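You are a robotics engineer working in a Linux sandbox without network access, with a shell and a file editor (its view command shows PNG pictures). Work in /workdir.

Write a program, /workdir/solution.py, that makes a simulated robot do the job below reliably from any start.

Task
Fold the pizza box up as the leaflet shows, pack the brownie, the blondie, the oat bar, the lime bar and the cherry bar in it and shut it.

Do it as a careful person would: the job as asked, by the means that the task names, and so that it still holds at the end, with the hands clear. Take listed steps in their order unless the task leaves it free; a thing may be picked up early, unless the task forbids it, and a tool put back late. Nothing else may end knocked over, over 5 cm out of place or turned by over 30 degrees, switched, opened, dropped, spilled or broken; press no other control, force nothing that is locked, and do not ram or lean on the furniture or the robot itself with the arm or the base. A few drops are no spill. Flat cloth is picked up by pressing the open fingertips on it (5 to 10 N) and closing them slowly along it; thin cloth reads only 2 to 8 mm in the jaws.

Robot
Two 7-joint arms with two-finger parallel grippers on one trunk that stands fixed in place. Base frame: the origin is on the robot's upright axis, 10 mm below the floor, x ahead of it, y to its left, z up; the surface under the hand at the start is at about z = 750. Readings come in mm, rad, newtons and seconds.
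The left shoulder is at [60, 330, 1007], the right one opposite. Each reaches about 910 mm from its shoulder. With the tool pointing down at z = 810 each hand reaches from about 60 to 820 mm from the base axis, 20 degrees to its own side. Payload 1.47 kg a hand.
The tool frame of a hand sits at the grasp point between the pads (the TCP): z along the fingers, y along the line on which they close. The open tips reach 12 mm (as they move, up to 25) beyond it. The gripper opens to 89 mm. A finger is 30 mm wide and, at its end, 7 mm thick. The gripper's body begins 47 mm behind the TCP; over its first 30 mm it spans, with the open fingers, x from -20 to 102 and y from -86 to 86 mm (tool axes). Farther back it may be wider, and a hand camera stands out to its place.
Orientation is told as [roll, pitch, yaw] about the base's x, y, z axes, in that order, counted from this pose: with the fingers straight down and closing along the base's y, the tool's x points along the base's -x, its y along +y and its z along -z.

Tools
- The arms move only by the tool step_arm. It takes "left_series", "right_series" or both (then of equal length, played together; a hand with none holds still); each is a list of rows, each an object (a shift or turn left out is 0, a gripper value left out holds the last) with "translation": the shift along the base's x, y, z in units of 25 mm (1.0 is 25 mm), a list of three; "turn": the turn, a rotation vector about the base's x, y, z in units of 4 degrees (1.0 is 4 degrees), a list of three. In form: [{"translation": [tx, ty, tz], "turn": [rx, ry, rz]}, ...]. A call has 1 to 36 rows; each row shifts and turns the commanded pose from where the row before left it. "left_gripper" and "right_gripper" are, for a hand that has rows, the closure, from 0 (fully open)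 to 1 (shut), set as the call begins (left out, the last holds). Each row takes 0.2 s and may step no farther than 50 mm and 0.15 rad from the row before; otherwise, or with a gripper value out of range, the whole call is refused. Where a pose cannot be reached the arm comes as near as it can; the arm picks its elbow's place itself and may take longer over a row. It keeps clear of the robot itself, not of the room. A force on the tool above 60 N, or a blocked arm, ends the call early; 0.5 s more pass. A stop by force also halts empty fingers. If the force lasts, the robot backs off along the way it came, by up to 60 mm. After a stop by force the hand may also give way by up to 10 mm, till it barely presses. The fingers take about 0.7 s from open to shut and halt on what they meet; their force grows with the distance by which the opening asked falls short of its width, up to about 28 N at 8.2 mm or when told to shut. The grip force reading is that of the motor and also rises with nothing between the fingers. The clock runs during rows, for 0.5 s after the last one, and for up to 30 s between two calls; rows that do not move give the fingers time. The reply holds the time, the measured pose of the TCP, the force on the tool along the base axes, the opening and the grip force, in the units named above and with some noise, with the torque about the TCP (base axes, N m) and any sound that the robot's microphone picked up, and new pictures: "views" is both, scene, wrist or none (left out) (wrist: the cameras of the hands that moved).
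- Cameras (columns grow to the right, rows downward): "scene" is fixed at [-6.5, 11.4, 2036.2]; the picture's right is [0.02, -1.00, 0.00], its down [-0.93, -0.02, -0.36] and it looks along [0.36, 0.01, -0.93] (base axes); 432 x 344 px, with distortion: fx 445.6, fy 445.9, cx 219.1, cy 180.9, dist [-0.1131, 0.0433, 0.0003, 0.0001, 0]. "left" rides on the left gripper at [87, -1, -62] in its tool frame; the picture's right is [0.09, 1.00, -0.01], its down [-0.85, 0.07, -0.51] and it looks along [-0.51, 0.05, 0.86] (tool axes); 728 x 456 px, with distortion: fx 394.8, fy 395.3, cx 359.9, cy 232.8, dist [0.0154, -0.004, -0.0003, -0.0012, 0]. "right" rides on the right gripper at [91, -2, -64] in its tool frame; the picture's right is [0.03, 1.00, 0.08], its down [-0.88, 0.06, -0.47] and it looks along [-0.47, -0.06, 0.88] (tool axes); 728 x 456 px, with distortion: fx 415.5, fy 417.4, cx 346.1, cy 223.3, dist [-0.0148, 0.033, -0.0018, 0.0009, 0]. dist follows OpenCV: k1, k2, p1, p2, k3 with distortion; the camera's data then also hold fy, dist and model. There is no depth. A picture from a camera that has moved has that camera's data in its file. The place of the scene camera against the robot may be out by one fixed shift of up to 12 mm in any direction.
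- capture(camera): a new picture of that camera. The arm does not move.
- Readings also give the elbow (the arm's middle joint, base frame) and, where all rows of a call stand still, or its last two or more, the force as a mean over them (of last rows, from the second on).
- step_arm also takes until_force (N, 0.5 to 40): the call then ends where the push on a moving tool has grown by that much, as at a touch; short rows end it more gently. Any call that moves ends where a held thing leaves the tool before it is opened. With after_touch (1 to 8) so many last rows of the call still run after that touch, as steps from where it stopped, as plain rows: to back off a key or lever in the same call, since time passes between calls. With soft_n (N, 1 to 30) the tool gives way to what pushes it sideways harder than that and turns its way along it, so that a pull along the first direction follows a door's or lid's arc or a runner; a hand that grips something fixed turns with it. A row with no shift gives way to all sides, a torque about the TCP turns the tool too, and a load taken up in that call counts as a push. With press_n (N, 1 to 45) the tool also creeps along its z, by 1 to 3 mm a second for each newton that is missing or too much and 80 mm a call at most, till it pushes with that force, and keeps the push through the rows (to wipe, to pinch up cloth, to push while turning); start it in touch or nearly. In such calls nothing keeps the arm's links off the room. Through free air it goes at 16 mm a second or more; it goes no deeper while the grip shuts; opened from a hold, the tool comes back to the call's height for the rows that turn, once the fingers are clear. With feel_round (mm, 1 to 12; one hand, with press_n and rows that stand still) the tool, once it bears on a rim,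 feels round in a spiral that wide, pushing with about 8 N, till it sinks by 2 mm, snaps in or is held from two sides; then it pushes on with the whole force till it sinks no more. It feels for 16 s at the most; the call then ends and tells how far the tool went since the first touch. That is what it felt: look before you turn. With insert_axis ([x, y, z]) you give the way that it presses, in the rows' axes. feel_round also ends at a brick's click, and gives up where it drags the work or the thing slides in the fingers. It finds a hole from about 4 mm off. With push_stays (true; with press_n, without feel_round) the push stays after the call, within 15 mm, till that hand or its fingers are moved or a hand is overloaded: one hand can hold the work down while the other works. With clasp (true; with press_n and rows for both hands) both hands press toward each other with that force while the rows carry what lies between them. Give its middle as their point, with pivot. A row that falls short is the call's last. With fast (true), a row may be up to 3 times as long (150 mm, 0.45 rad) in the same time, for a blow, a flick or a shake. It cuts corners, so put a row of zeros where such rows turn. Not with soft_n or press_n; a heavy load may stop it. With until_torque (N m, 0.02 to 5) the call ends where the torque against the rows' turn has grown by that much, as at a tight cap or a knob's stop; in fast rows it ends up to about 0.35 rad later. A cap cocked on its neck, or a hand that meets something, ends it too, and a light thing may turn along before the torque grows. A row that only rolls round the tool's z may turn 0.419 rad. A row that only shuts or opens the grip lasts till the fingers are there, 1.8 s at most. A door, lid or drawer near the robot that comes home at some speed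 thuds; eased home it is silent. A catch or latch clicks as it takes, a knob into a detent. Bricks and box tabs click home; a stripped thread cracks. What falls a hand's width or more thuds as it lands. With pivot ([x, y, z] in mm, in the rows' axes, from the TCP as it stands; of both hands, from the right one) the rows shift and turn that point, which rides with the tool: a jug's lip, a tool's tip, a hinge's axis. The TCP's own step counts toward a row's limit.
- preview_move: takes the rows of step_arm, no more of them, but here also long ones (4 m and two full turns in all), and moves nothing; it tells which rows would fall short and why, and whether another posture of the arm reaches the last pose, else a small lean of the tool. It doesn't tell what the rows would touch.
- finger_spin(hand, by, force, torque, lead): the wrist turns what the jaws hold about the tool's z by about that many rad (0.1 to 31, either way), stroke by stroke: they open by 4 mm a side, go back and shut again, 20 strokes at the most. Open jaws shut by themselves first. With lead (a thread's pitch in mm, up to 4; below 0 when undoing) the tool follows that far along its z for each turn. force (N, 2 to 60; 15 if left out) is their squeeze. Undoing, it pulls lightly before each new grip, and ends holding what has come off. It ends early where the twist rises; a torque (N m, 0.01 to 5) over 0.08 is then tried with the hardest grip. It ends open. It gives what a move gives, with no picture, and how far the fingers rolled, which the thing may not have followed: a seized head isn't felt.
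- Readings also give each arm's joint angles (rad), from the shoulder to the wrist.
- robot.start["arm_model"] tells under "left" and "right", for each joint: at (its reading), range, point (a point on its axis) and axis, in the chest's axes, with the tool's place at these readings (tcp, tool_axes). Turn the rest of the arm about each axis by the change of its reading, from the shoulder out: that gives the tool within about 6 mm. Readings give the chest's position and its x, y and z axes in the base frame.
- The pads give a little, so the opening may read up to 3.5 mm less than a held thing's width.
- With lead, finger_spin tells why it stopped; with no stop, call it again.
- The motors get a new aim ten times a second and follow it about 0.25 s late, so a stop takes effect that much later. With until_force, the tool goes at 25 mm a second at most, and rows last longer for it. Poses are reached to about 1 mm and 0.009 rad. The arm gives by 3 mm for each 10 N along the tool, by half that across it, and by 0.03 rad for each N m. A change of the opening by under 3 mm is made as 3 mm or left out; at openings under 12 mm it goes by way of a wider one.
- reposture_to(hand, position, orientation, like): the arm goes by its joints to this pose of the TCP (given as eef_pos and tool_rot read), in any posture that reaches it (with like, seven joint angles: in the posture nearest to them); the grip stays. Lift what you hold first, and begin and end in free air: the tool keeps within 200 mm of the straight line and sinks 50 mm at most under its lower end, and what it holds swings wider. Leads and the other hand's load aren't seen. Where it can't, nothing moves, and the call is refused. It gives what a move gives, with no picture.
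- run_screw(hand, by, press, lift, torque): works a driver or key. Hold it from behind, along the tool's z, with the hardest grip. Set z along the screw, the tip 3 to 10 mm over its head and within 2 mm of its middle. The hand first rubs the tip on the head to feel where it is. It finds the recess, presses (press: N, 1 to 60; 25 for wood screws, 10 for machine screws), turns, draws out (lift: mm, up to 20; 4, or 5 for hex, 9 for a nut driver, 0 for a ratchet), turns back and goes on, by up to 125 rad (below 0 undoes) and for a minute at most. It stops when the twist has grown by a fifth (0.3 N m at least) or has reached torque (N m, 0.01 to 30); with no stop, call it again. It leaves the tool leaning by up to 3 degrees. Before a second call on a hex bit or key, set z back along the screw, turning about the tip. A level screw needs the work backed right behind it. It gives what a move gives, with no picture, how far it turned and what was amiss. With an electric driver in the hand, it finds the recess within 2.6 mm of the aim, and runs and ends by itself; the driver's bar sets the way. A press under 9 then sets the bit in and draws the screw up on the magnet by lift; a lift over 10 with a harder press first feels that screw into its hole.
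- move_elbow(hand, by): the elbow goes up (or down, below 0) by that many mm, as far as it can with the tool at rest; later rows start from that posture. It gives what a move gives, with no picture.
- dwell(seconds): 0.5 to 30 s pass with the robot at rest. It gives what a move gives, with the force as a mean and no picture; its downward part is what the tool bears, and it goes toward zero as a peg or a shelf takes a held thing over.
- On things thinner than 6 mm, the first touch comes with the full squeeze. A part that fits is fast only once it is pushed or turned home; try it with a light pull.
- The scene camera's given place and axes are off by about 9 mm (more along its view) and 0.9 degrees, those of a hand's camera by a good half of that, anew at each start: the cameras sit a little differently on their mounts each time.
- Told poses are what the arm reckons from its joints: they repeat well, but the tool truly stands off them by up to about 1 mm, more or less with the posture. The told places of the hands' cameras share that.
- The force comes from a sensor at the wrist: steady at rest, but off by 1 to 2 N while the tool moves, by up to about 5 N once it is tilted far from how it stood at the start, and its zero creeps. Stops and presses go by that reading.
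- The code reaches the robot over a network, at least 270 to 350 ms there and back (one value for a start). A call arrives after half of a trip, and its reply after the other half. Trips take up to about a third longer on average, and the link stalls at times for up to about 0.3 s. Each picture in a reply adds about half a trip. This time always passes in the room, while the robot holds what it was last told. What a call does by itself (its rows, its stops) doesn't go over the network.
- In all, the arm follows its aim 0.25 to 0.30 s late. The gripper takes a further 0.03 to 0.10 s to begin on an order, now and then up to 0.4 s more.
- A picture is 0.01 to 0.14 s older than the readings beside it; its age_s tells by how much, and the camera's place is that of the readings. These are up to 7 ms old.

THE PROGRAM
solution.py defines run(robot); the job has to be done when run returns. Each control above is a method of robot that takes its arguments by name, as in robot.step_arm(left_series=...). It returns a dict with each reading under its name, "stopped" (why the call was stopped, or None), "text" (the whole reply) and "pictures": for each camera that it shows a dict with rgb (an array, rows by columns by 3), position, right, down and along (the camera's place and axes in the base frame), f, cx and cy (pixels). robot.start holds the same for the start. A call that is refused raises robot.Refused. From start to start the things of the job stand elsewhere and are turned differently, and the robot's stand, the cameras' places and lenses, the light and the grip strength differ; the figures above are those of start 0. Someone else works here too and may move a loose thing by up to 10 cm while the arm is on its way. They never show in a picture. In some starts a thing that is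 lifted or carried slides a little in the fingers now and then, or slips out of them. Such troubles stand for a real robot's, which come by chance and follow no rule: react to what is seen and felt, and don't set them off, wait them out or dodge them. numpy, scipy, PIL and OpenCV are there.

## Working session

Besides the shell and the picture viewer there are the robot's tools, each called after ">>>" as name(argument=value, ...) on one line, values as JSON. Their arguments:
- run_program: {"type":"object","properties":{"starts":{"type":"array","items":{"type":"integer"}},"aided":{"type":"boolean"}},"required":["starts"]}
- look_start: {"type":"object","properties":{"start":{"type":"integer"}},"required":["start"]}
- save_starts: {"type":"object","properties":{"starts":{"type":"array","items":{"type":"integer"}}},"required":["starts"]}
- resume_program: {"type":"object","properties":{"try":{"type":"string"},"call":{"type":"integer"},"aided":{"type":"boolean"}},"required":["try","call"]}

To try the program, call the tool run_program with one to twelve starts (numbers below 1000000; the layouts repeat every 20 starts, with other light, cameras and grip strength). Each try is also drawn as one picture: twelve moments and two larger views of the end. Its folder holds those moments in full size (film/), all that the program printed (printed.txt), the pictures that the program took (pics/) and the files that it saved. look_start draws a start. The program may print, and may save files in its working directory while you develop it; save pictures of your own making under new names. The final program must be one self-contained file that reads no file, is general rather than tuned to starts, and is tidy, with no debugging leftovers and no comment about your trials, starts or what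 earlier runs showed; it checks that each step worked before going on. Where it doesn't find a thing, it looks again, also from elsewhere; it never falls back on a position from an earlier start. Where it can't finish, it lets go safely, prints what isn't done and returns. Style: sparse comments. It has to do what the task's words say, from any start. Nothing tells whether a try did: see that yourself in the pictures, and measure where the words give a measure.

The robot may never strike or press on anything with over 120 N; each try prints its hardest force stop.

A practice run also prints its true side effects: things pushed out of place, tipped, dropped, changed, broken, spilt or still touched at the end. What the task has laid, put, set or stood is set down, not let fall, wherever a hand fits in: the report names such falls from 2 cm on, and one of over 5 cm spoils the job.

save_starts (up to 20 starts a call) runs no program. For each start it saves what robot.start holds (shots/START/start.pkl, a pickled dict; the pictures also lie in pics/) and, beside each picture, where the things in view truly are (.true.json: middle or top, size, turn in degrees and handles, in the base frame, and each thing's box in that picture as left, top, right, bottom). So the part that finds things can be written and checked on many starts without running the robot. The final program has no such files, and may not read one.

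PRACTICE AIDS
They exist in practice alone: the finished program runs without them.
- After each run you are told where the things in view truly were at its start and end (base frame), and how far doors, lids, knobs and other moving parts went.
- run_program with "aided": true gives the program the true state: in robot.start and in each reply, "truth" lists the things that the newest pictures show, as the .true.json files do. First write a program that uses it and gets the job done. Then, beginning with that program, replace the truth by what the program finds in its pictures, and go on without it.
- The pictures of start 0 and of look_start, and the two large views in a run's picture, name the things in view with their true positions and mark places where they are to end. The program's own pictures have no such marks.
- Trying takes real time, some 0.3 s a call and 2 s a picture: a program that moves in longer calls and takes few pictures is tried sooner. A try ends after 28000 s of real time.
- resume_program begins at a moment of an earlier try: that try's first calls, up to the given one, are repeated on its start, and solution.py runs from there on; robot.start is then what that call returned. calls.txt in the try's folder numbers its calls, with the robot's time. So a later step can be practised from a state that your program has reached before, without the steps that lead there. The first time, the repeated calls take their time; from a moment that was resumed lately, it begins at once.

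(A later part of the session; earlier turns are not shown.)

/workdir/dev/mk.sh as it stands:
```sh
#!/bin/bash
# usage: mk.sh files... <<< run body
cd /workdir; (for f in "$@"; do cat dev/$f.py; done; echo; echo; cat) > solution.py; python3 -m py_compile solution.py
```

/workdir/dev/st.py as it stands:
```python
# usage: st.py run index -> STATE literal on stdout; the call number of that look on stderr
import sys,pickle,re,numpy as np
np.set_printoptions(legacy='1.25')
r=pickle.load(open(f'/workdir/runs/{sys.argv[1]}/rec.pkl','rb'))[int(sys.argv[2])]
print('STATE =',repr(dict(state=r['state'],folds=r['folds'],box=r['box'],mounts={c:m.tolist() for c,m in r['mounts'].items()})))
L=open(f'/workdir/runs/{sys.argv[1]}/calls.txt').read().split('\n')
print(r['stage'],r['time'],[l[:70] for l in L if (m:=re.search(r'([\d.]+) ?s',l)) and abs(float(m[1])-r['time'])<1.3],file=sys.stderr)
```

```bash
cd /workdir && wc -l dev/{core,model,view,see,bars,spot,scene,fold,pack,main}.py && cat dev/see.py
```

```text
  216 dev/core.py
   83 dev/model.py
  138 dev/view.py
  132 dev/see.py
   92 dev/bars.py
   62 dev/spot.py
  139 dev/scene.py
  509 dev/fold.py
  202 dev/pack.py
   31 dev/main.py
 1604 total


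CELL = 4.0
TABLE = np.stack(np.meshgrid(np.arange(100, 950, CELL), np.arange(-800, 800, CELL), indexing='ij'), -1)
LAID_OPEN = list(product(range(0, 55, 3), (0, 8)))
STATES = {
    'front': (('front', 'top', 'inner'), [(0, 0, 0), *product((0, 15, 30, 45), (3, 40), (20, 65)), (90, 75, 105), (90, 90, 90)]),
    **{f'{at} side': ((f'{at} side', f'{at} front ear', f'{at} back ear'), [*product(range(0, 81, 10), [0], [0]), (93, -43, -43)])
       for at in ('near', 'far')},
    'back': (('back', 'lid'), LAID_OPEN),
    'lid': (('back', 'lid'), [*LAID_OPEN, *product((42, 56, 72, 88), range(16, 95, 6))])}


def from_above(views, z, measure):
    """The mean over the views of measure(colours), taken on the table's cells at height z."""
    points, total, count = lifted(TABLE, z), 0.0, 0
    for view in views:
        seen = view.shows(points)
        total, count = total + measure(sample(view.rgb, view.project(points))) * seen, count + seen
    return np.float32(total / np.maximum(count, 1))


def slopes(image, blur):
    return np.array(np.gradient(cv2.GaussianBlur(image, (0, 0), blur))) * 2.5 * blur


def stamp(polygons, frame, size=231):
    """Polygons of a frame, drawn about its origin in cells of the table."""
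    image = np.zeros((size, size), np.float32)
    for polygon in polygons:
        cells = np.asarray(polygon)[:, :2] @ frame.axes[:2, :2].T / CELL + size // 2
        cv2.fillPoly(image, [np.int32(cells[:, ::-1] * 8)], 1.0, shift=3)
    return image


def search(views, z, feature, polygons, mirror=1, blur=1.5, allowed=True):
    """The frame in which the polygons' joint outline lies best on steps of the feature."""
    field = from_above(views, z, lambda rgb: np.tanh(slopes(feature(rgb), 1.0)))
    options = []
    for yaw in np.arange(-90, 90, 2.0):
        kernel = slopes(stamp(polygons, Frame(0, 0, 0, yaw, mirror)), blur)
        score = allowed * sum(cv2.filter2D(f, -1, k, borderType=cv2.BORDER_CONSTANT) for f, k in zip(field, kernel))
        options.append((score.max(), *TABLE.reshape(-1, 2)[score.argmax()], z, yaw))
    return Frame(*max(options)[1:], mirror)


def box_polygons(folds):
    return [lifted(panel[3], CARD) @ spin.T + shift for spin, shift, panel in zip(*folded(*folds.items()), PANELS.values())]


def guess_box(views, z, mirror, folds, allowed=True):
    polygons = box_polygons(folds)
    frame = search(views, z + np.median(np.vstack(polygons)[:, 2]), lambda rgb: 6 * tint(rgb), polygons, mirror, 2.5, allowed)
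    frame.origin[2] = z
    return frame


def fit_box(views, frame, folds, free=(), reach=12.0, mounts=None, level=False, fixed=False, ignored=()):
    """Fits the box's place and its free fold angles to the views; also the cameras' mounts and the table's level, if
    asked. Returns the frame, the folds and the outlines, with the points marked that lie on an edge."""
    cameras, angles = sorted(mounts or ()), slice(4, 4 + len(free))

    def unpack(x):
        for i, camera in enumerate(cameras):
            mounts[camera] = x[angles.stop + 6 * i:][:6]
        for view in views if mounts else ():
            view.correct(mounts[view.camera])
        return Frame(*x[:4], frame.mirror), {**folds, **dict(zip(free, x[angles]))}

    def residuals(x, scale):
        state = unpack(x)
        misses = np.concatenate([o.misses(*state)[o.sharp] for o in outlines])
        return np.r_[misses / np.hypot(misses, scale), (x - prior) / spread]

    prior = np.r_[frame.origin, frame.yaw, [folds.get(name, 0) for name in free], np.zeros(6 * len(cameras))]
    spread = np.r_[100, 100, 40 if level else 0.01, 40, [25] * len(free), [10, 10, 10, 1, 1, 1] * len(cameras)]
    if fixed:
        spread[:4] = 0.01
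    x = np.concatenate([prior[:angles.stop]] + [mounts[camera] for camera in cameras])
    for span in (reach, reach, reach * 0.6, reach * 0.3, 2.0):
        state = unpack(x)
        outlines = [Outline(view, *state) for view in views]
        for outline in outlines:
            outline.keep(~carried_by(ignored)[outline.panel])
            outline.measure(*state, span)
        x = least_squares(residuals, x, args=(span * 0.5,), method='lm', ftol=1e-4).x
        x[angles] = np.clip(x[angles], np.maximum(prior[angles] - 15, 0), prior[angles] + 15)
    state = unpack(x)
    for outline in outlines:
        outline.matched = outline.sharp & (np.abs(outline.misses(*state)) < 2)
    return *state, outlines


def agreement(outlines):
    return sum(o.matched.sum() for o in outlines) / (sum(len(o.matched) for o in outlines) + 10)


def likeliest(views, frame, folds, name):
    """The folds, with that state of the named panel which the views bear out best."""
    def merit(option):
        state = {**folds, **option}
        return (sum(Outline(view, frame, state).evidence(frame, state) for view in views)
                - sum(abs(angle - folds[name]) for name, angle in option.items()) / 40)

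    names, states = STATES.get(name, ([name], product(range(0, 111, 10))))
    return {**folds, **max([{}] + [dict(zip(names, state)) for state in states], key=merit)}


def track_box(views, frame, folds, names):
    """Fits the box and the named folds near frame, or farther off if it fits badly. Returns the agreement too."""
    def refit(box, state):
        if names:
            box = fit_box(views, box, state, ignored=free)[0]
        for name in names:
            state = likeliest(views, box, state, name)
        box, state, outlines = fit_box(views, box, state, free)
        return box, state, agreement(outlines)

    free = sorted({*names, *(('back', 'lid') if {'back', 'lid'} & {*names} else ())})
    near = refit(frame, folds)
    if near[2] > 0.62:
        return near
    guess = guess_box(views, frame.origin[2], frame.mirror, folds, np.linalg.norm(TABLE - frame.origin[:2], axis=-1) < 170)
    far = refit(fit_box(views, guess, folds, reach=25)[0], folds)
    return far if far[2] > max(0.5, near[2] + 0.08) else near


def contrast_across(views, start, end, across):
    """The step in brightness that most of a line shows; plain card has next to none."""
    points = np.linspace(start, end, 12)[:, None] + np.linspace(-1, 1, 25)[:, None] * across
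    steps = [np.ptp(light(sample(view.rgb, view.project(points))), axis=1) * view.shows(points).all(1) for view in views]
    return np.percentile(np.max(steps, 0), 30)
```

```bash
cd /workdir && cat dev/core.py dev/main.py dev/mka.sh dev/res.sh
```

```text
from contextlib import suppress
from functools import lru_cache
from itertools import product

import cv2
import numpy as np
from scipy.optimize import least_squares
from scipy.spatial.transform import Rotation

HANDS = ('left', 'right')
DOWN = np.diag([-1.0, 1.0, -1.0])
FULL_OPEN = 88.8
JOINT_GIVE = np.array([0.56, 0.95, 1.57, 1.41, 0.75, 1.03, 1.0]) * 1e-6  # rad per N mm


def vec(*a):
    return np.array(a, float)


def sind(a):
    return np.sin(np.radians(a))


def cosd(a):
    return np.cos(np.radians(a))


def turn(v):
    """Rotation matrix of a rotation vector in degrees."""
    return cv2.Rodrigues(np.radians(np.asarray(v, float)))[0]


def wrap(a, period=360.0):
    return (a + period / 2) % period - period / 2


# A pose is [x, y, z, lean_x, lean_y, yaw]: the TCP, where the tool's top leans to, and its unwrapped yaw.
def axes_of(pose):
    return turn([-pose[4], pose[3], 0]) @ turn([0, 0, pose[5]]) @ DOWN


def tip_reach(opening):
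    return np.sqrt(55.0 ** 2 - (opening / 2 - 8.9) ** 2) - 30.1


class Failure(Exception):
    pass


class Frame:
    """Table frame at a thing; with mirror -1 its y axis is flipped."""

    def __init__(self, x, y, z, yaw, mirror=1):
        self.origin, self.yaw, self.mirror = vec(x, y, z), yaw, mirror
        self.axes = turn([0, 0, yaw]) @ np.diag([1.0, mirror, 1.0])

    def world(self, p):
        return np.asarray(p, float) @ self.axes.T + self.origin

    def local(self, p):
        return (np.asarray(p, float) - self.origin) @ self.axes

    def pose(self, p, yaw=0.0, lean=(0, 0), off=(0, 0), opening=0.0):
        """Pose that puts a fingertip point at p; off is that point's offset, in this frame, for an upright tool."""
        lean = self.axes[:2, :2] @ lean
        arm = turn([-lean[1], lean[0], 0]) @ self.axes @ vec(*off, -tip_reach(opening))
        return vec(*(self.world(p) - arm), *lean, self.yaw + self.mirror * yaw)


class Arms:
    def __init__(self, robot):
        self.robot = robot
        self.last, self.level = robot.start, 750.0
        self.aim = {h: self.measured(h) for h in HANDS}

    def measured(self, hand):
        m = Rotation.from_euler('xyz', self.last[hand + '_tool_rot']).as_matrix()
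        up = m[:, 2]
        lean = up[:2] / max(np.hypot(*up[:2]), 1e-9) * np.degrees(np.arctan2(np.hypot(*up[:2]), up[2]))
        flat = turn([lean[1], -lean[0], 0]) @ m
        middle = 140 if hand == 'left' else -140
        yaw = middle + wrap(np.degrees(np.arctan2(flat[1, 0], flat[0, 0])) - middle)
        return vec(*self.last[hand + '_eef_pos'], *lean, yaw)

    def force(self, hand):
        return vec(*self.last[hand + '_wrist_force'])

    def opening(self, hand):
        return self.last[hand + '_opening']

    def tip(self, hand):
        pose = self.measured(hand)
        return pose[:3] + axes_of(pose)[:, 2] * tip_reach(self.opening(hand))

    def chain(self, hand, angles):
        """The joints' points and axes, the TCP and the tool's axes at these joint angles."""
        model = self.robot.start['arm_model'][hand]
        spin, shift, points, axes = np.eye(3), vec(*self.robot.start['chest position']), [], []
        for point, axis, at, now in zip(model['point'], model['axis'], model['at'], angles):
            points.append(spin @ point + shift)
            axes.append(spin @ axis)
            joint = turn(axes[-1] * np.degrees(now - at))
            spin, shift = joint @ spin, joint @ (shift - points[-1]) + points[-1]
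        return np.array(points), np.array(axes), spin @ model['tcp'] + shift, spin @ np.transpose(model['tool_axes'])

    def give(self, hand, force):
        """How far a force on the fingertips moves the hand off its aim, as a pose difference."""
        points, axes, tcp, _ = self.chain(hand, self.last[hand + '_joint angles'])
        jacobian = np.hstack([np.cross(axes, tcp - points), axes]).T
        load = np.r_[force, np.cross(axes_of(self.aim[hand])[:, 2] * 22, force)]
        d = jacobian @ (JOINT_GIVE * (load @ jacobian)) + load * vec(0.18, 0.18, 0.24, 3e-5, 3e-5, 3e-5)
        return vec(*d[:3], *np.degrees([d[4], -d[3], d[5]]))

    def play(self, paths, openings=None, touch=False, **options):
        """Runs equally long lists of poses, one row each. Tells whether a wanted touch ended them."""
        count = len(next(iter(paths.values())))
        for first in range(0, count, 36):
            args = dict(options)
            for hand, path in paths.items():
                rows = []
                for pose in path[first:first + 36]:
                    spin = Rotation.from_matrix(axes_of(pose) @ axes_of(self.aim[hand]).T).as_rotvec(degrees=True)
                    rows.append({'translation': ((pose[:3] - self.aim[hand][:3]) / 25).tolist(),
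                                 'turn': (spin / 4).tolist()})
                    self.aim[hand] = pose
                args[hand + '_series'] = rows
                if openings and openings.get(hand) is not None:
                    args[hand + '_gripper'] = float(np.clip(1 - openings[hand] / FULL_OPEN, 0, 1))
            self.last = self.robot.step_arm(**args)
            short = [h for h in paths if h + ' hand out of reach' in self.last['text']]
            self.aim.update({h: self.measured(h) for h in (HANDS if self.last['stopped'] else short)})
            if touch and self.last['stopped']:
                return True
            if self.last['stopped'] or short:
                raise Failure(self.last['stopped'] or 'a pose is out of reach')
        return False

    def move(self, hand, *poses, opening=None, **options):
        return self.both(*[{hand: pose} for pose in poses], openings={hand: opening}, **options)

    def grip(self, hand, opening):
        for _ in range(4):
            if not self.move(hand, self.aim[hand], opening=opening, touch=True):
                return self.last[hand + '_grasp_force']
        raise Failure(self.last['stopped'])

    def bear(self, hand, force):
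        """Corrects the aim of a hand that presses down, so that it does so with this force."""
        here = self.measured(hand)
        lag = here - self.aim[hand] + self.give(hand, vec(0, 0, force - self.force(hand)[2]))
        self.move(hand, here - lag * 33 / max(33, np.linalg.norm(lag[:3])), step=5)

    def settle(self, *hands):
        """Takes the free hands' small offsets from their aims out of the moves that follow."""
        self.aim.update({hand: self.measured(hand) for hand in hands})

    def both(self, *stations, step=40.0, openings=None, **options):
        """Moves both hands in step through stations, each a dict of poses."""
        paths, here = {h: [] for h in stations[0]}, dict(self.aim)
        for station in stations:
            d = {h: station[h] - here[h] for h in paths}
            n = max(1, *(int(np.ceil(max(np.linalg.norm(v[:3]) / step, np.linalg.norm(v[3:]) / 7.5))) for v in d.values()))
            for h in paths:
                paths[h] += [here[h] + d[h] * i / n for i in range(1, n + 1)]
            here = station
        for earliest in (0, 6) * ('left' in paths):
            row = self.elbow_pause([self.aim['left']] + paths['left'], earliest)
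            if row is not None:
                if self.play({h: path[:row] for h, path in paths.items()}, openings, **options):
                    return True
                paths = {h: path[row:] for h, path in paths.items()}
                with suppress(self.robot.Refused):
                    self.reposture('left', self.aim['left'])
        return self.play(paths, openings, **options)

    def elbow_pause(self, path, earliest):
        """The row in free air at which the left elbow has to be drawn in, if the path would swing it toward the wall."""
        q = vec(*self.last['left_joint angles'])
        free = [row for row, pose in enumerate(path) if pose[2] > self.level + 108 and row >= earliest]
        for i, pose in enumerate(path if free else ()):
            points, axes, tcp, tool = self.chain('left', q)
            miss = np.r_[pose[:3] - tcp, Rotation.from_matrix(axes_of(pose) @ tool.T).as_rotvec()]
            q += miss @ np.linalg.pinv(np.hstack([np.cross(axes, tcp - points), axes]))
            if self.chain('left', q)[0][3, 1] > points[0, 1] + 25:
                return min(free, key=lambda row: abs(row - i))
        return None

    def azimuth(self, hand, p):
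        d = p[:2] - self.shoulder(hand)
        return np.degrees(np.arctan2(d[1], d[0]))

    def shoulder(self, hand):
        return self.chain(hand, [0])[0][0, :2]

    def park(self, poses, opening):
        """Goes to high poses and raises the elbows, which wander as the hands move."""
        self.both(poses, openings=dict.fromkeys(HANDS, opening))
        for hand in HANDS:
            if abs(self.last[hand + '_joint angles'][2]) > 0.1:
                with suppress(self.robot.Refused):
                    self.reposture(hand, poses[hand])

    def reposture(self, hand, pose):
        """Goes to pose with the elbow up, and no farther left than the left shoulder."""
        s, azimuth = (-1 if hand == 'left' else 1), self.azimuth(hand, pose)

        def misses(q):
            points, _, tcp, tool = self.chain(hand, q)
            out = max(0, points[3, 1] - self.shoulder('left')[1])
            return np.r_[(tcp - pose[:3]) / 30, 10 * (tool - axes_of(pose)).ravel(), q[2], out / 20, (q - guess) / 50]

        guess = vec(s * np.radians(azimuth), 0, 0, 1.9, 0, 1.2, np.radians(s * (azimuth - pose[5])) - np.pi)
        like = least_squares(misses, guess).x
        angles = Rotation.from_matrix(axes_of(pose) @ DOWN).as_euler('xyz')
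        self.last = self.robot.reposture_to(hand=hand, position=pose[:3].tolist(), orientation=angles.tolist(), like=like.tolist())
        self.aim[hand] = pose


STEPS = [('find the box', 'survey'), ('crease the sides', 'crease_sides'), ('fold the sides up', 'fold_sides'),
         ('fold the ears in', 'fold_ears'), ('fold the front wall up', 'crease_front'), ('lock the inner wall', 'lock_front'),
         ('crease the wings', 'crease_wings'), ('fold the back wall up', 'raise_back'),
         ('fold the flap in', 'fold_flap'), ('fold the wings in', 'fold_wings'),
         *[(f'pack bar {i + 1}', 'pack_bar') for i in range(BARS)], ('shut the lid', 'shut_lid')]
ATTEMPTS = 5


def carry_out(job, title, step):
    for attempt in range(ATTEMPTS):
        try:
            if attempt:
                job.recover(attempt)
            job.make_room()
            getattr(job, step)(attempt)
            return True
        except (Failure, job.robot.Refused) as error:
            print(f'{title}: {error}')
    return False


def run(robot):
    job = Job(robot)
    for i, (title, step) in enumerate(STEPS):
        if not carry_out(job, title, step):
            job.withdraw()
            print('Not done:', ', '.join(title for title, _ in STEPS[i:]))
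            return
    print('The box is folded, packed and shut.')
#!/bin/bash
cd /workdir; dev/mk.sh core model view see bars spot scene fold pack main dbg aid
#!/bin/bash
# usage: res.sh RUN look first [last] (0 survey 1 crease_sides 2 sides 3 ears 4 crease_front 5 lock 6 crease_wings 7 back 8 flap 9 wings 10-14 bars 15 shut)
cd /workdir
(python3 dev/st.py $1 $2; echo "def run(robot): dev_run(restore(robot, STATE), $3, ${4:-99})") | dev/mka.sh
```

```bash
cd /workdir && cat dev/model.py dev/view.py dev/scene.py; cat dev/t_track.py
```

```text
# The box's frame: x away from the robot, y toward the lid, z up from the table. Outlines are those of the flat blank.
CARD = 3.0
SIDE_X, FLOOR_Y, EAR_Y, WALL = 86.5, 91.5, 88.0, 48.0
TOP_Y, INNER_Y, LID_Y, FLAP_Y, WING_X = -139.5, -146.2, 139.7, 313.0, 81.7


def both_halves(half):
    return half + [(-x, y) for x, y in half[::-1]]


def panels():
    """name: (parent, a point of the hinge, the way from it into the panel, outline)"""
    result = {
        'floor': (None, (0, 0), (0, 1), both_halves([(SIDE_X, -FLOOR_Y), (SIDE_X, FLOOR_Y)])),
        'front': ('floor', (0, -FLOOR_Y), (0, -1), both_halves([(88, TOP_Y), (88, -98), (SIDE_X, -FLOOR_Y)])),
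        'top': ('front', (0, TOP_Y), (0, -1), both_halves([(83.5, INNER_Y), (83.5, TOP_Y)])),
        'inner': ('top', (0, INNER_Y), (0, -1),
                  both_halves([(30, -192), (32, -195), (63, -195), (65, -192), (81, -192), (83.5, INNER_Y)])),
        'back': ('floor', (0, FLOOR_Y), (0, 1), both_halves([(SIDE_X, FLOOR_Y), (SIDE_X, LID_Y)])),
        'lid': ('back', (0, LID_Y), (0, 1), both_halves([(WING_X, LID_Y), (WING_X, FLAP_Y)])),
        'flap': ('lid', (0, FLAP_Y), (0, 1), both_halves([(76.3, FLAP_Y), (65, 351.5)]))}
    for s, at in ((-1, 'near'), (1, 'far')):
        for name, parent, hinge, way, outline in (
                ('side', 'floor', (SIDE_X, 0), (1, 0), [(SIDE_X, -EAR_Y), (134.5, -EAR_Y), (134.5, EAR_Y), (SIDE_X, EAR_Y)]),
                ('front ear', at + ' side', (0, -EAR_Y), (0, -1),
                 [(90, -147.7), (122.5, -147.7), (132.5, -128), (132.5, -EAR_Y), (90, -EAR_Y)]),
                ('back ear', at + ' side', (0, EAR_Y), (0, 1),
                 [(90, EAR_Y), (132.5, EAR_Y), (132.5, 123.2), (122.5, 143.3), (90, 143.3)]),
                ('wing', 'lid', (WING_X, 0), (1, 0),
                 [(WING_X, 146.3), (89.5, 148), (96, 152), (105.5, 161.8), (113.5, 174), (121.4, 189.5), (121.4, 290),
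                  (WING_X, 305.5)])):
            result[f'{at} {name}'] = (parent, (s * hinge[0], hinge[1]), (s * way[0], way[1]),
                                      [(s * x, y) for x, y in outline[::s]])
    return result


PANELS = panels()


def carried_by(names):
    """Which panels move with the named ones."""
    moves = {None: False}
    for name, panel in PANELS.items():
        moves[name] = name in names or moves[panel[0]]
    return np.array([moves[name] for name in PANELS])


def rim(outline, spacing):
    """Points along a counterclockwise outline and the outward directions there."""
    points, outward = [], []
    for a, b in zip(outline, np.roll(outline, -1, 0)):
        length = np.linalg.norm(b - a)
        count = int(round(length / spacing))
        points += [a + (b - a) * (i + 0.5) / count for i in range(count)]
        outward += [vec(b[1] - a[1], a[0] - b[0]) / length] * count
    return np.reshape(points, (-1, 2)), np.reshape(outward, (-1, 2))


@lru_cache(64)
def folded(*folds):
    """For each panel the rotation and shift from the flat blank to its place at these (panel, angle) folds."""
    folds, places = dict(folds), {None: (np.eye(3), np.zeros(3))}
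    for name, (parent, hinge, way, _) in PANELS.items():
        spin, shift = places[parent]
        bend, hinge = turn(vec(way[1], -way[0], 0) * folds.get(name, 0)), vec(*hinge, CARD / 2)
        places[name] = (spin @ bend, spin @ (hinge - bend @ hinge) + shift)
    return [np.array([places[name][i] for name in PANELS]) for i in (0, 1)]


def lifted(points, z):
    points = np.asarray(points, float)
    return np.concatenate([points, np.full_like(points[..., :1], z)], -1)


def inside_tray(box, points):
    """How far points lie inside the four walls."""
    return np.min(vec(85, 82) - np.abs(box.local(points)[..., :2]), -1)


def unit(v):
    return v / np.maximum(np.linalg.norm(v, axis=-1, keepdims=True), 1e-9)


def tint(rgb):
    return (rgb[..., 0] - rgb[..., 2]) / (rgb[..., 0] + rgb[..., 2] + 20)


def light(rgb):
    return np.log(rgb.mean(-1) + 15)


def cake(rgb):
    """High for all that is dark or has a strong warm colour, low for marble and steel."""
    return rgb[..., :2].max(-1) - 2 * rgb[..., 2]


def sample(image, uv):
    if not uv.size:
        return np.zeros(uv.shape[:-1] + image.shape[2:])
    uv = np.float32(uv)
    return cv2.remap(image, uv[..., 0], uv[..., 1], cv2.INTER_LINEAR, borderMode=cv2.BORDER_REPLICATE)


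def edges(image, uv, normals, reach):
    """Where the image drops most along each normal, within reach pixels, and by how much."""
    steps = np.linspace(-1, 1, 41) * reach[:, None]
    gap = np.maximum(1, reach / 15)[:, None]
    inner, outer = (sample(image, uv[:, None] + normals[:, None] * (steps + d)[..., None]) for d in (-gap, gap))
    best = (np.arange(len(uv)), np.argmax(inner - outer, 1))
    return uv + normals * steps[best][:, None], (inner - outer)[best] * (best[1] % 40 > 0)


def robot_balls(reading, camera):
    """Balls [x, y, z, radius] that cover the arms."""
    balls = []
    for hand in HANDS:
        axes = Rotation.from_euler('xyz', reading[hand + '_tool_rot']).as_matrix() @ DOWN
        opening = reading[hand + '_opening']
        parts = [(0, s * (opening / 2 + out), tip_reach(opening) - back, radius) for s in (-1, 1)
                 for out, back, radius in ((0, 6, 18), (2, 25, 19), (5, 45, 22), (10, 65, 26))]
        if hand != camera:
            parts += [(0, 0, -85, 60), (50, 0, -80, 30), (95, 0, -75, 40), (0, 0, -150, 60), (0, 0, -230, 80)]
        parts = np.array(parts)
        balls += list(np.c_[parts[:, :3] @ axes.T + reading[hand + '_eef_pos'], parts[:, 3]])
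        if camera == 'scene':
            balls += list(np.linspace(balls[-1] + vec(0, 0, 60, 0), vec(*reading[hand + '_elbow'], 80), 6))
    return np.array(balls)


class View:
    def __init__(self, camera, reading, mount, tray=None):
        self.camera, self.picture, self.tray = camera, reading['pictures'][camera], tray
        self.rgb = cv2.GaussianBlur(np.asarray(self.picture['rgb'], np.float32), (0, 0), 0.6)
        self.warmth = self.rgb @ np.float32([1, 0, -0.8])
        self.balls = robot_balls(reading, camera)
        self.correct(mount)

    def correct(self, mount):
        """Applies the shift and turn by which the camera sits off its given place."""
        axes = np.array([self.picture[k] for k in ('right', 'down', 'along')])
        self.position, self.axes = self.picture['position'] + mount[:3] @ axes, turn(mount[3:]) @ axes

    def project(self, points):
        p = self.picture
        d = (points - self.position) @ self.axes.T
        x, y = (np.clip(d[..., i] / np.maximum(d[..., 2], 5), -50, 50) for i in (0, 1))
        k1, k2, p1, p2, k3 = p['dist']
        r = np.minimum(x * x + y * y, 1.5)
        s = 1 + r * (k1 + r * (k2 + r * k3)) + 2 * (p1 * y + p2 * x) * (r < 1.5)
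        return np.stack([p['f'] * (x * s + p2 * r) + p['cx'], p['fy'] * (y * s + p1 * r) + p['cy']], -1)

    def scale(self, points):
        """Pixels per mm."""
        return self.picture['f'] / np.maximum((points - self.position) @ self.axes[2], 5)

    def shows(self, points):
        uv = self.project(points)
        seen = np.all((uv > 4) & (uv < vec(*self.warmth.shape[::-1]) - 5), -1)
        rays, distance = unit(points - self.position), np.linalg.norm(points - self.position, axis=-1)
        for ball in self.balls:
            centre = ball[:3] - self.position
            along = rays @ centre
            seen &= (along < 0) | (along > distance) | (centre @ centre - along ** 2 > ball[3] ** 2)
        if self.tray:
            at_rim = points + rays * (self.tray.origin[2] + WALL + CARD - points[..., 2:]) / rays[..., 2:]
            seen &= (inside_tray(self.tray, points) > 0) == (inside_tray(self.tray, at_rim) > 0)
        return seen


class Outline:
    """The edges of the box that stand against the background in one view."""

    def __init__(self, view, frame, folds, spacing=5.0):
        self.view = view
        self.mask = np.zeros(view.warmth.shape, np.uint8)
        parts = []
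        for i, (spin, shift, panel) in enumerate(zip(*folded(*folds.items()), PANELS.values())):
            eye = (frame.local(view.position) - shift) @ spin
            face = CARD * (eye[2] > CARD / 2)
            corners = view.project(frame.world(lifted(panel[3], face) @ spin.T + shift))
            cv2.fillPoly(self.mask, [np.int32(corners * 8)], 255, shift=3)
            points, outward = rim(np.array(panel[3], float), spacing)
            rim_shows = (np.sum((eye[:2] - points) * outward, 1) > 0) & (outward @ spin[2, :2] > 0.6)
            parts.append(np.c_[points, np.where(rim_shows, CARD - face, face), lifted(outward, 0), np.full(len(points), i)])
        parts = np.vstack(parts)
        self.flat, self.panel = parts[:, :3], parts[:, 6].astype(int)
        points = self.points(frame, folds)
        uv = view.project(points)
        out, along = (view.project(self.points(frame, folds, d)) - uv for d in (parts[:, 3:6], np.cross((0, 0, 1), parts[:, 3:6])))
        normals = unit(along[:, ::-1] * (1, -1))
        width = np.sum(out * normals, 1)
        self.normals = normals * np.sign(width)[:, None]
        covered = sample(self.mask, uv[:, None] + self.normals[:, None] * vec(2.5, 4)[:, None]).max(1) > 64
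        glare = sample(view.rgb, uv[:, None] - 3 * self.normals[:, None])[:, 0, 2] > 235
        self.keep(view.shows(points) & ~covered & ~glare & (np.abs(width) > 0.15 * view.scale(points)))

    def keep(self, which):
        self.flat, self.panel, self.normals = self.flat[which], self.panel[which], self.normals[which]

    def points(self, frame, folds, off=0.0):
        spins, shifts = folded(*folds.items())
        return frame.world(np.einsum('nij,nj->ni', spins[self.panel], self.flat + off) + shifts[self.panel])

    def measure(self, frame, folds, reach):
        points = self.points(frame, folds)
        self.found, strength = edges(self.view.warmth, self.view.project(points), self.normals,
                                     np.maximum(2.5, reach * self.view.scale(points)))
        self.sharp = strength > 8

    def misses(self, frame, folds):
        return np.sum((self.view.project(self.points(frame, folds)) - self.found) * self.normals, 1)

    def evidence(self, frame, folds):
        """How much more of the outline lies on an edge than off one; edges that coincide count once."""
        self.measure(frame, folds, 3.0)
        points = self.points(frame, folds)
        uv = self.view.project(points)
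        crowd = np.maximum(0, 1 - np.linalg.norm(uv[:, None] - uv, axis=-1) / (8 * self.view.scale(points))).sum(1)
        return np.sum((1.6 * self.sharp - 0.6) / crowd)


CAMERAS = HANDS + ('scene',)
SIGN = {'left': 1, 'right': -1}


def apart(a, b):
    """How far the box's corners lie from each other in two frames."""
    corners = lifted(rectangle(-135, 135, -190, 350), 0)
    return np.linalg.norm(a.world(corners) - b.world(corners), axis=1).max()


class Scene:
    """Finds the box and what stands round it, and keeps track of its place and folds."""

    def __init__(self, robot):
        self.robot, self.arms = robot, Arms(robot)
        self.mounts = {camera: np.zeros(6) for camera in CAMERAS}
        self.cameras, self.folds = CAMERAS, dict.fromkeys(PANELS, 0)
        self.box = self.slab = self.leaflet = self.goal = None
        self.front, self.rear, self.springy = 'right', 'left', ()

    def look(self, cameras=None, tray=None):
        return [View(camera, {**self.arms.last, **self.robot.capture(camera=camera)}, self.mounts[camera], tray)
                for camera in cameras or self.cameras]

    def withdraw(self):
        """Lets go and backs off the way the fingers point, the hand that holds the box down last."""
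        a = self.arms
        for hand in sorted(HANDS, key=lambda h: a.force(h)[2]):
            here, opening = a.measured(hand), a.opening(hand)
            clear = here - np.r_[axes_of(here)[:, 2] * np.clip(900 - here[2], 0, 130), 0, 0, 0]
            with suppress(Failure):
                a.move(hand, here, opening=opening + 8 if opening > 10 else None, step=10)
            with suppress(Failure):
                a.move(hand, clear, vec(*clear[:2], max(clear[2], 1020), *clear[3:]), step=15)

    def overview(self, attempt):
        a, (x, y) = self.arms, ((450, 0), (440, -110), (450, 110))[attempt % 3] if attempt else (330, 0)
        poses = {hand: vec(x, y + 170 * s, 1100, 12, 0, 0) for hand, s in SIGN.items()}
        if attempt:
            with suppress(Failure):
                a.both(poses)
        for hand in HANDS:
            a.reposture(hand, poses[hand])
        a.both(poses, openings=dict.fromkeys(HANDS, 0))

    def recover(self, attempt):
        self.withdraw()
        if self.goal:
            self.overview(attempt)
            self.locate(*self.springy)

    def find_blank(self, views):
        fits = []
        for mirror in (1, -1):
            mounts = {hand: np.zeros(6) for hand in HANDS}
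            for view in views:
                view.correct(mounts[view.camera])
            fits.append(fit_box(views, guess_box(views, 742, mirror, {}), {}, reach=25, mounts=mounts, level=True))
        frame, _, outlines = max(fits, key=lambda fit: agreement(fit[2]))
        if agreement(outlines) < 0.65:
            raise Failure('the flat box is not to be seen')
        self.box = frame
        self.front, self.rear = HANDS[::-frame.mirror]

    def feel_table(self):
        a, F, levels = self.arms, self.box, []
        for hand, y, yaw in ((self.front, -20, -270), (self.rear, 240, 270)):
            a.move(hand, F.pose((0, y, 150), yaw), F.pose((0, y, 30), yaw), step=25)
            if not a.move(hand, F.pose((0, y, -15), yaw), step=1.5, touch=True, until_force=3):
                raise Failure('the table is not where it was seen')
            levels.append(a.tip(hand)[2] - CARD + 0.3)
            a.move(hand, F.pose((0, y, 150), yaw))
        if np.ptp(levels) > 3:
            raise Failure('the hands felt the table at different heights')
        F.origin[2] = a.level = np.mean(levels)

    def survey(self, attempt):
        """Views the blank from four sides, which also shows how the cameras sit, and feels the table's height."""
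        a = self.arms
        self.overview(attempt)
        *views, fixed = self.look(CAMERAS)
        self.find_blank(views)
        x, y = np.clip(self.box.world((0, 80, 0))[:2], (380, -100), (520, 100))
        for dx, dy, z, lean_x, lean_y, yaw in ((0, 200, 1060, 0, 8, 90), (50, 150, 1020, -8, 0, 180), (0, 200, 930, 0, 0, 270)):
            a.both({hand: vec(x + dx, y + dy * s, z, lean_x, lean_y * s, yaw * s) for hand, s in SIGN.items()})
            views += self.look(HANDS)
        mounts = {hand: np.zeros(6) for hand in HANDS}
        self.box, _, outlines = fit_box(views, self.box, {}, reach=20, mounts=mounts, level=True)
        if min(agreement(outlines[:2]), agreement(outlines[-2:])) < 0.65:
            raise Failure('the box moved while it was viewed')
        self.feel_table()
        self.box = fit_box(views, self.box, {}, reach=8, mounts=mounts)[0]
        self.mounts.update(mounts)
        self.cameras = CAMERAS if self.align(fixed) else HANDS
        views = views[:6] + [fixed] * ('scene' in self.cameras)
        self.slab = find_slab(views, self.box)
        if self.slab.quality < 0.4:
            raise Failure('the slab is not to be seen')
        edge, self.leaflet = near_edge(views, self.box), leaflet_foot(views, self.slab)
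        self.goal = work_place(self.box, edge, clutter(views, self.box, self.slab, edge),
                               [a.shoulder(self.front), a.shoulder(self.rear)])

    def align(self, view):
        """Finds how the fixed camera sits from where it sees the blank."""
        view.correct(np.zeros(6))
        middle = (0, 80, 0)
        seen = guess_box([view], self.box.origin[2], self.box.mirror, {}).world(middle)
        for shift in (np.zeros(3), view.axes @ (self.box.world(middle) - seen)):
            mounts = {view.camera: np.r_[shift, 0, 0, 0]}
            if agreement(fit_box([view], self.box, {}, reach=30, mounts=mounts, fixed=True)[2]) > 0.75:
                self.mounts.update(mounts)
                return True
        return False

    def locate(self, *names):
        """Looks where the box lies now and how the named panels stand."""
        views = self.look()
        box, folds, self.match = track_box(views, self.box, self.folds, names)
        if self.match < 0.3:
            raise Failure('the box is not to be seen')
        self.box, self.folds = box, folds
        return views

    def approach(self, station, *names):
        """Takes hands to the poses that station gives, again if the box turns out to lie elsewhere."""
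        for _ in range(4):
            poses = station()
            self.arms.both(poses)
            views = self.locate(*names)
            if all(np.linalg.norm(pose[:3] - poses[hand][:3]) < 8 for hand, pose in station().items()):
                return views
        raise Failure('the box does not lie still')

    def expect(self, names, least, most=180):
        for name in names:
            if not least <= self.folds[name] <= most:
                raise Failure(f'the {name} stands at {self.folds[name]:.0f} degrees')
exec(open('/workdir/dev/t_edge.py').read().replace("\nif __name__=='__main__'","\nif False"))
if len(sys.argv)>2: exec(open(sys.argv[2]).read())
def flipped(r,f):
    n=r['free']; g=dict(r['folds'])
    for k in n:
        if 'side' in k:
            up=f[k]>50; g[k]=14 if up else 93
            for e in ('front','back'): g[k.split()[0]+' '+e+' ear']=0 if up else -43
        if 'wing' in k: g[k]=14 if f[k]>50 else 101
        if k=='flap': g[k]=0
        if k=='front': g.update(dict(front=30,top=40,inner=65) if f[k]>70 else dict(front=90,top=90,inner=90))
        if k in ('back','lid') and r['stage']=='shut_lid': g.update(dict(back=54,lid=58) if f[k]>70 else dict(back=88,lid=94))
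    return g
def job(p):
    R=recs(p); out=[]; FF=tfolds(R,R[-1]['box'][4])
    for i,(r,f) in enumerate(zip(R,FF)):
        if 'free' not in r: continue
        G=true_frame(r['T'],r['box'][2])
        if G is None: continue
        prior=dict(r['folds'])
        if r['stage']!='shut_lid' and prior['lid']>45 or r['stage']=='shut_lid' and prior['lid']>45 and prior['lid']!=94 and f['lid']<45: prior.update(back=f['back'],lid=f['lid'])
        if sys.argv[1]=='flip':
            g=flipped(dict(r,folds=prior),f)
            if g==prior: continue
            prior=g
        t=time.time()
        b,g,m=track_box(views_of(r),Frame(*r['box']),prior,tuple('lid' if n=='back' and r['stage']=='shut_lid' else n for n in r['free']))
        e=G.local(b.origin)[:2]
        out.append((p[14:],i,r['stage'],m,e,b.yaw-G.yaw,{k:(round(g[k]),round(f[k])) for k in tuple(r['free'])+('lid',)*('back' in r['free'])},time.time()-t))
    return out
if __name__=='__main__':
    with Pool(2) as P: D=sum(P.map(job,[p for p in sorted(glob.glob('/workdir/runs/1??_start*')) if os.path.exists(p+'/rec.pkl') and p[14:17] in os.environ.get('RUNS','101 102')],1),[])
    E=np.array([np.linalg.norm(d[4]) for d in D]); M=np.array([d[3] for d in D])
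    print(len(D),'pos err 50/90/98',np.percentile(E,(50,90,98)),'yaw 90',np.percentile([abs(d[5]) for d in D],90).round(2),'match 2/10/50',np.percentile(M*100,(2,10,50)),'time',np.mean([d[7] for d in D]).round(2))
    for d in D:
        if np.linalg.norm(d[4])>4 or any(abs(a-b)>12 for a,b in d[6].values()) or d[3]<.4: print(d[0],d[1],d[2],'%.2f'%d[3],d[4],{k:v for k,v in d[6].items() if abs(v[0]-v[1])>12})
```

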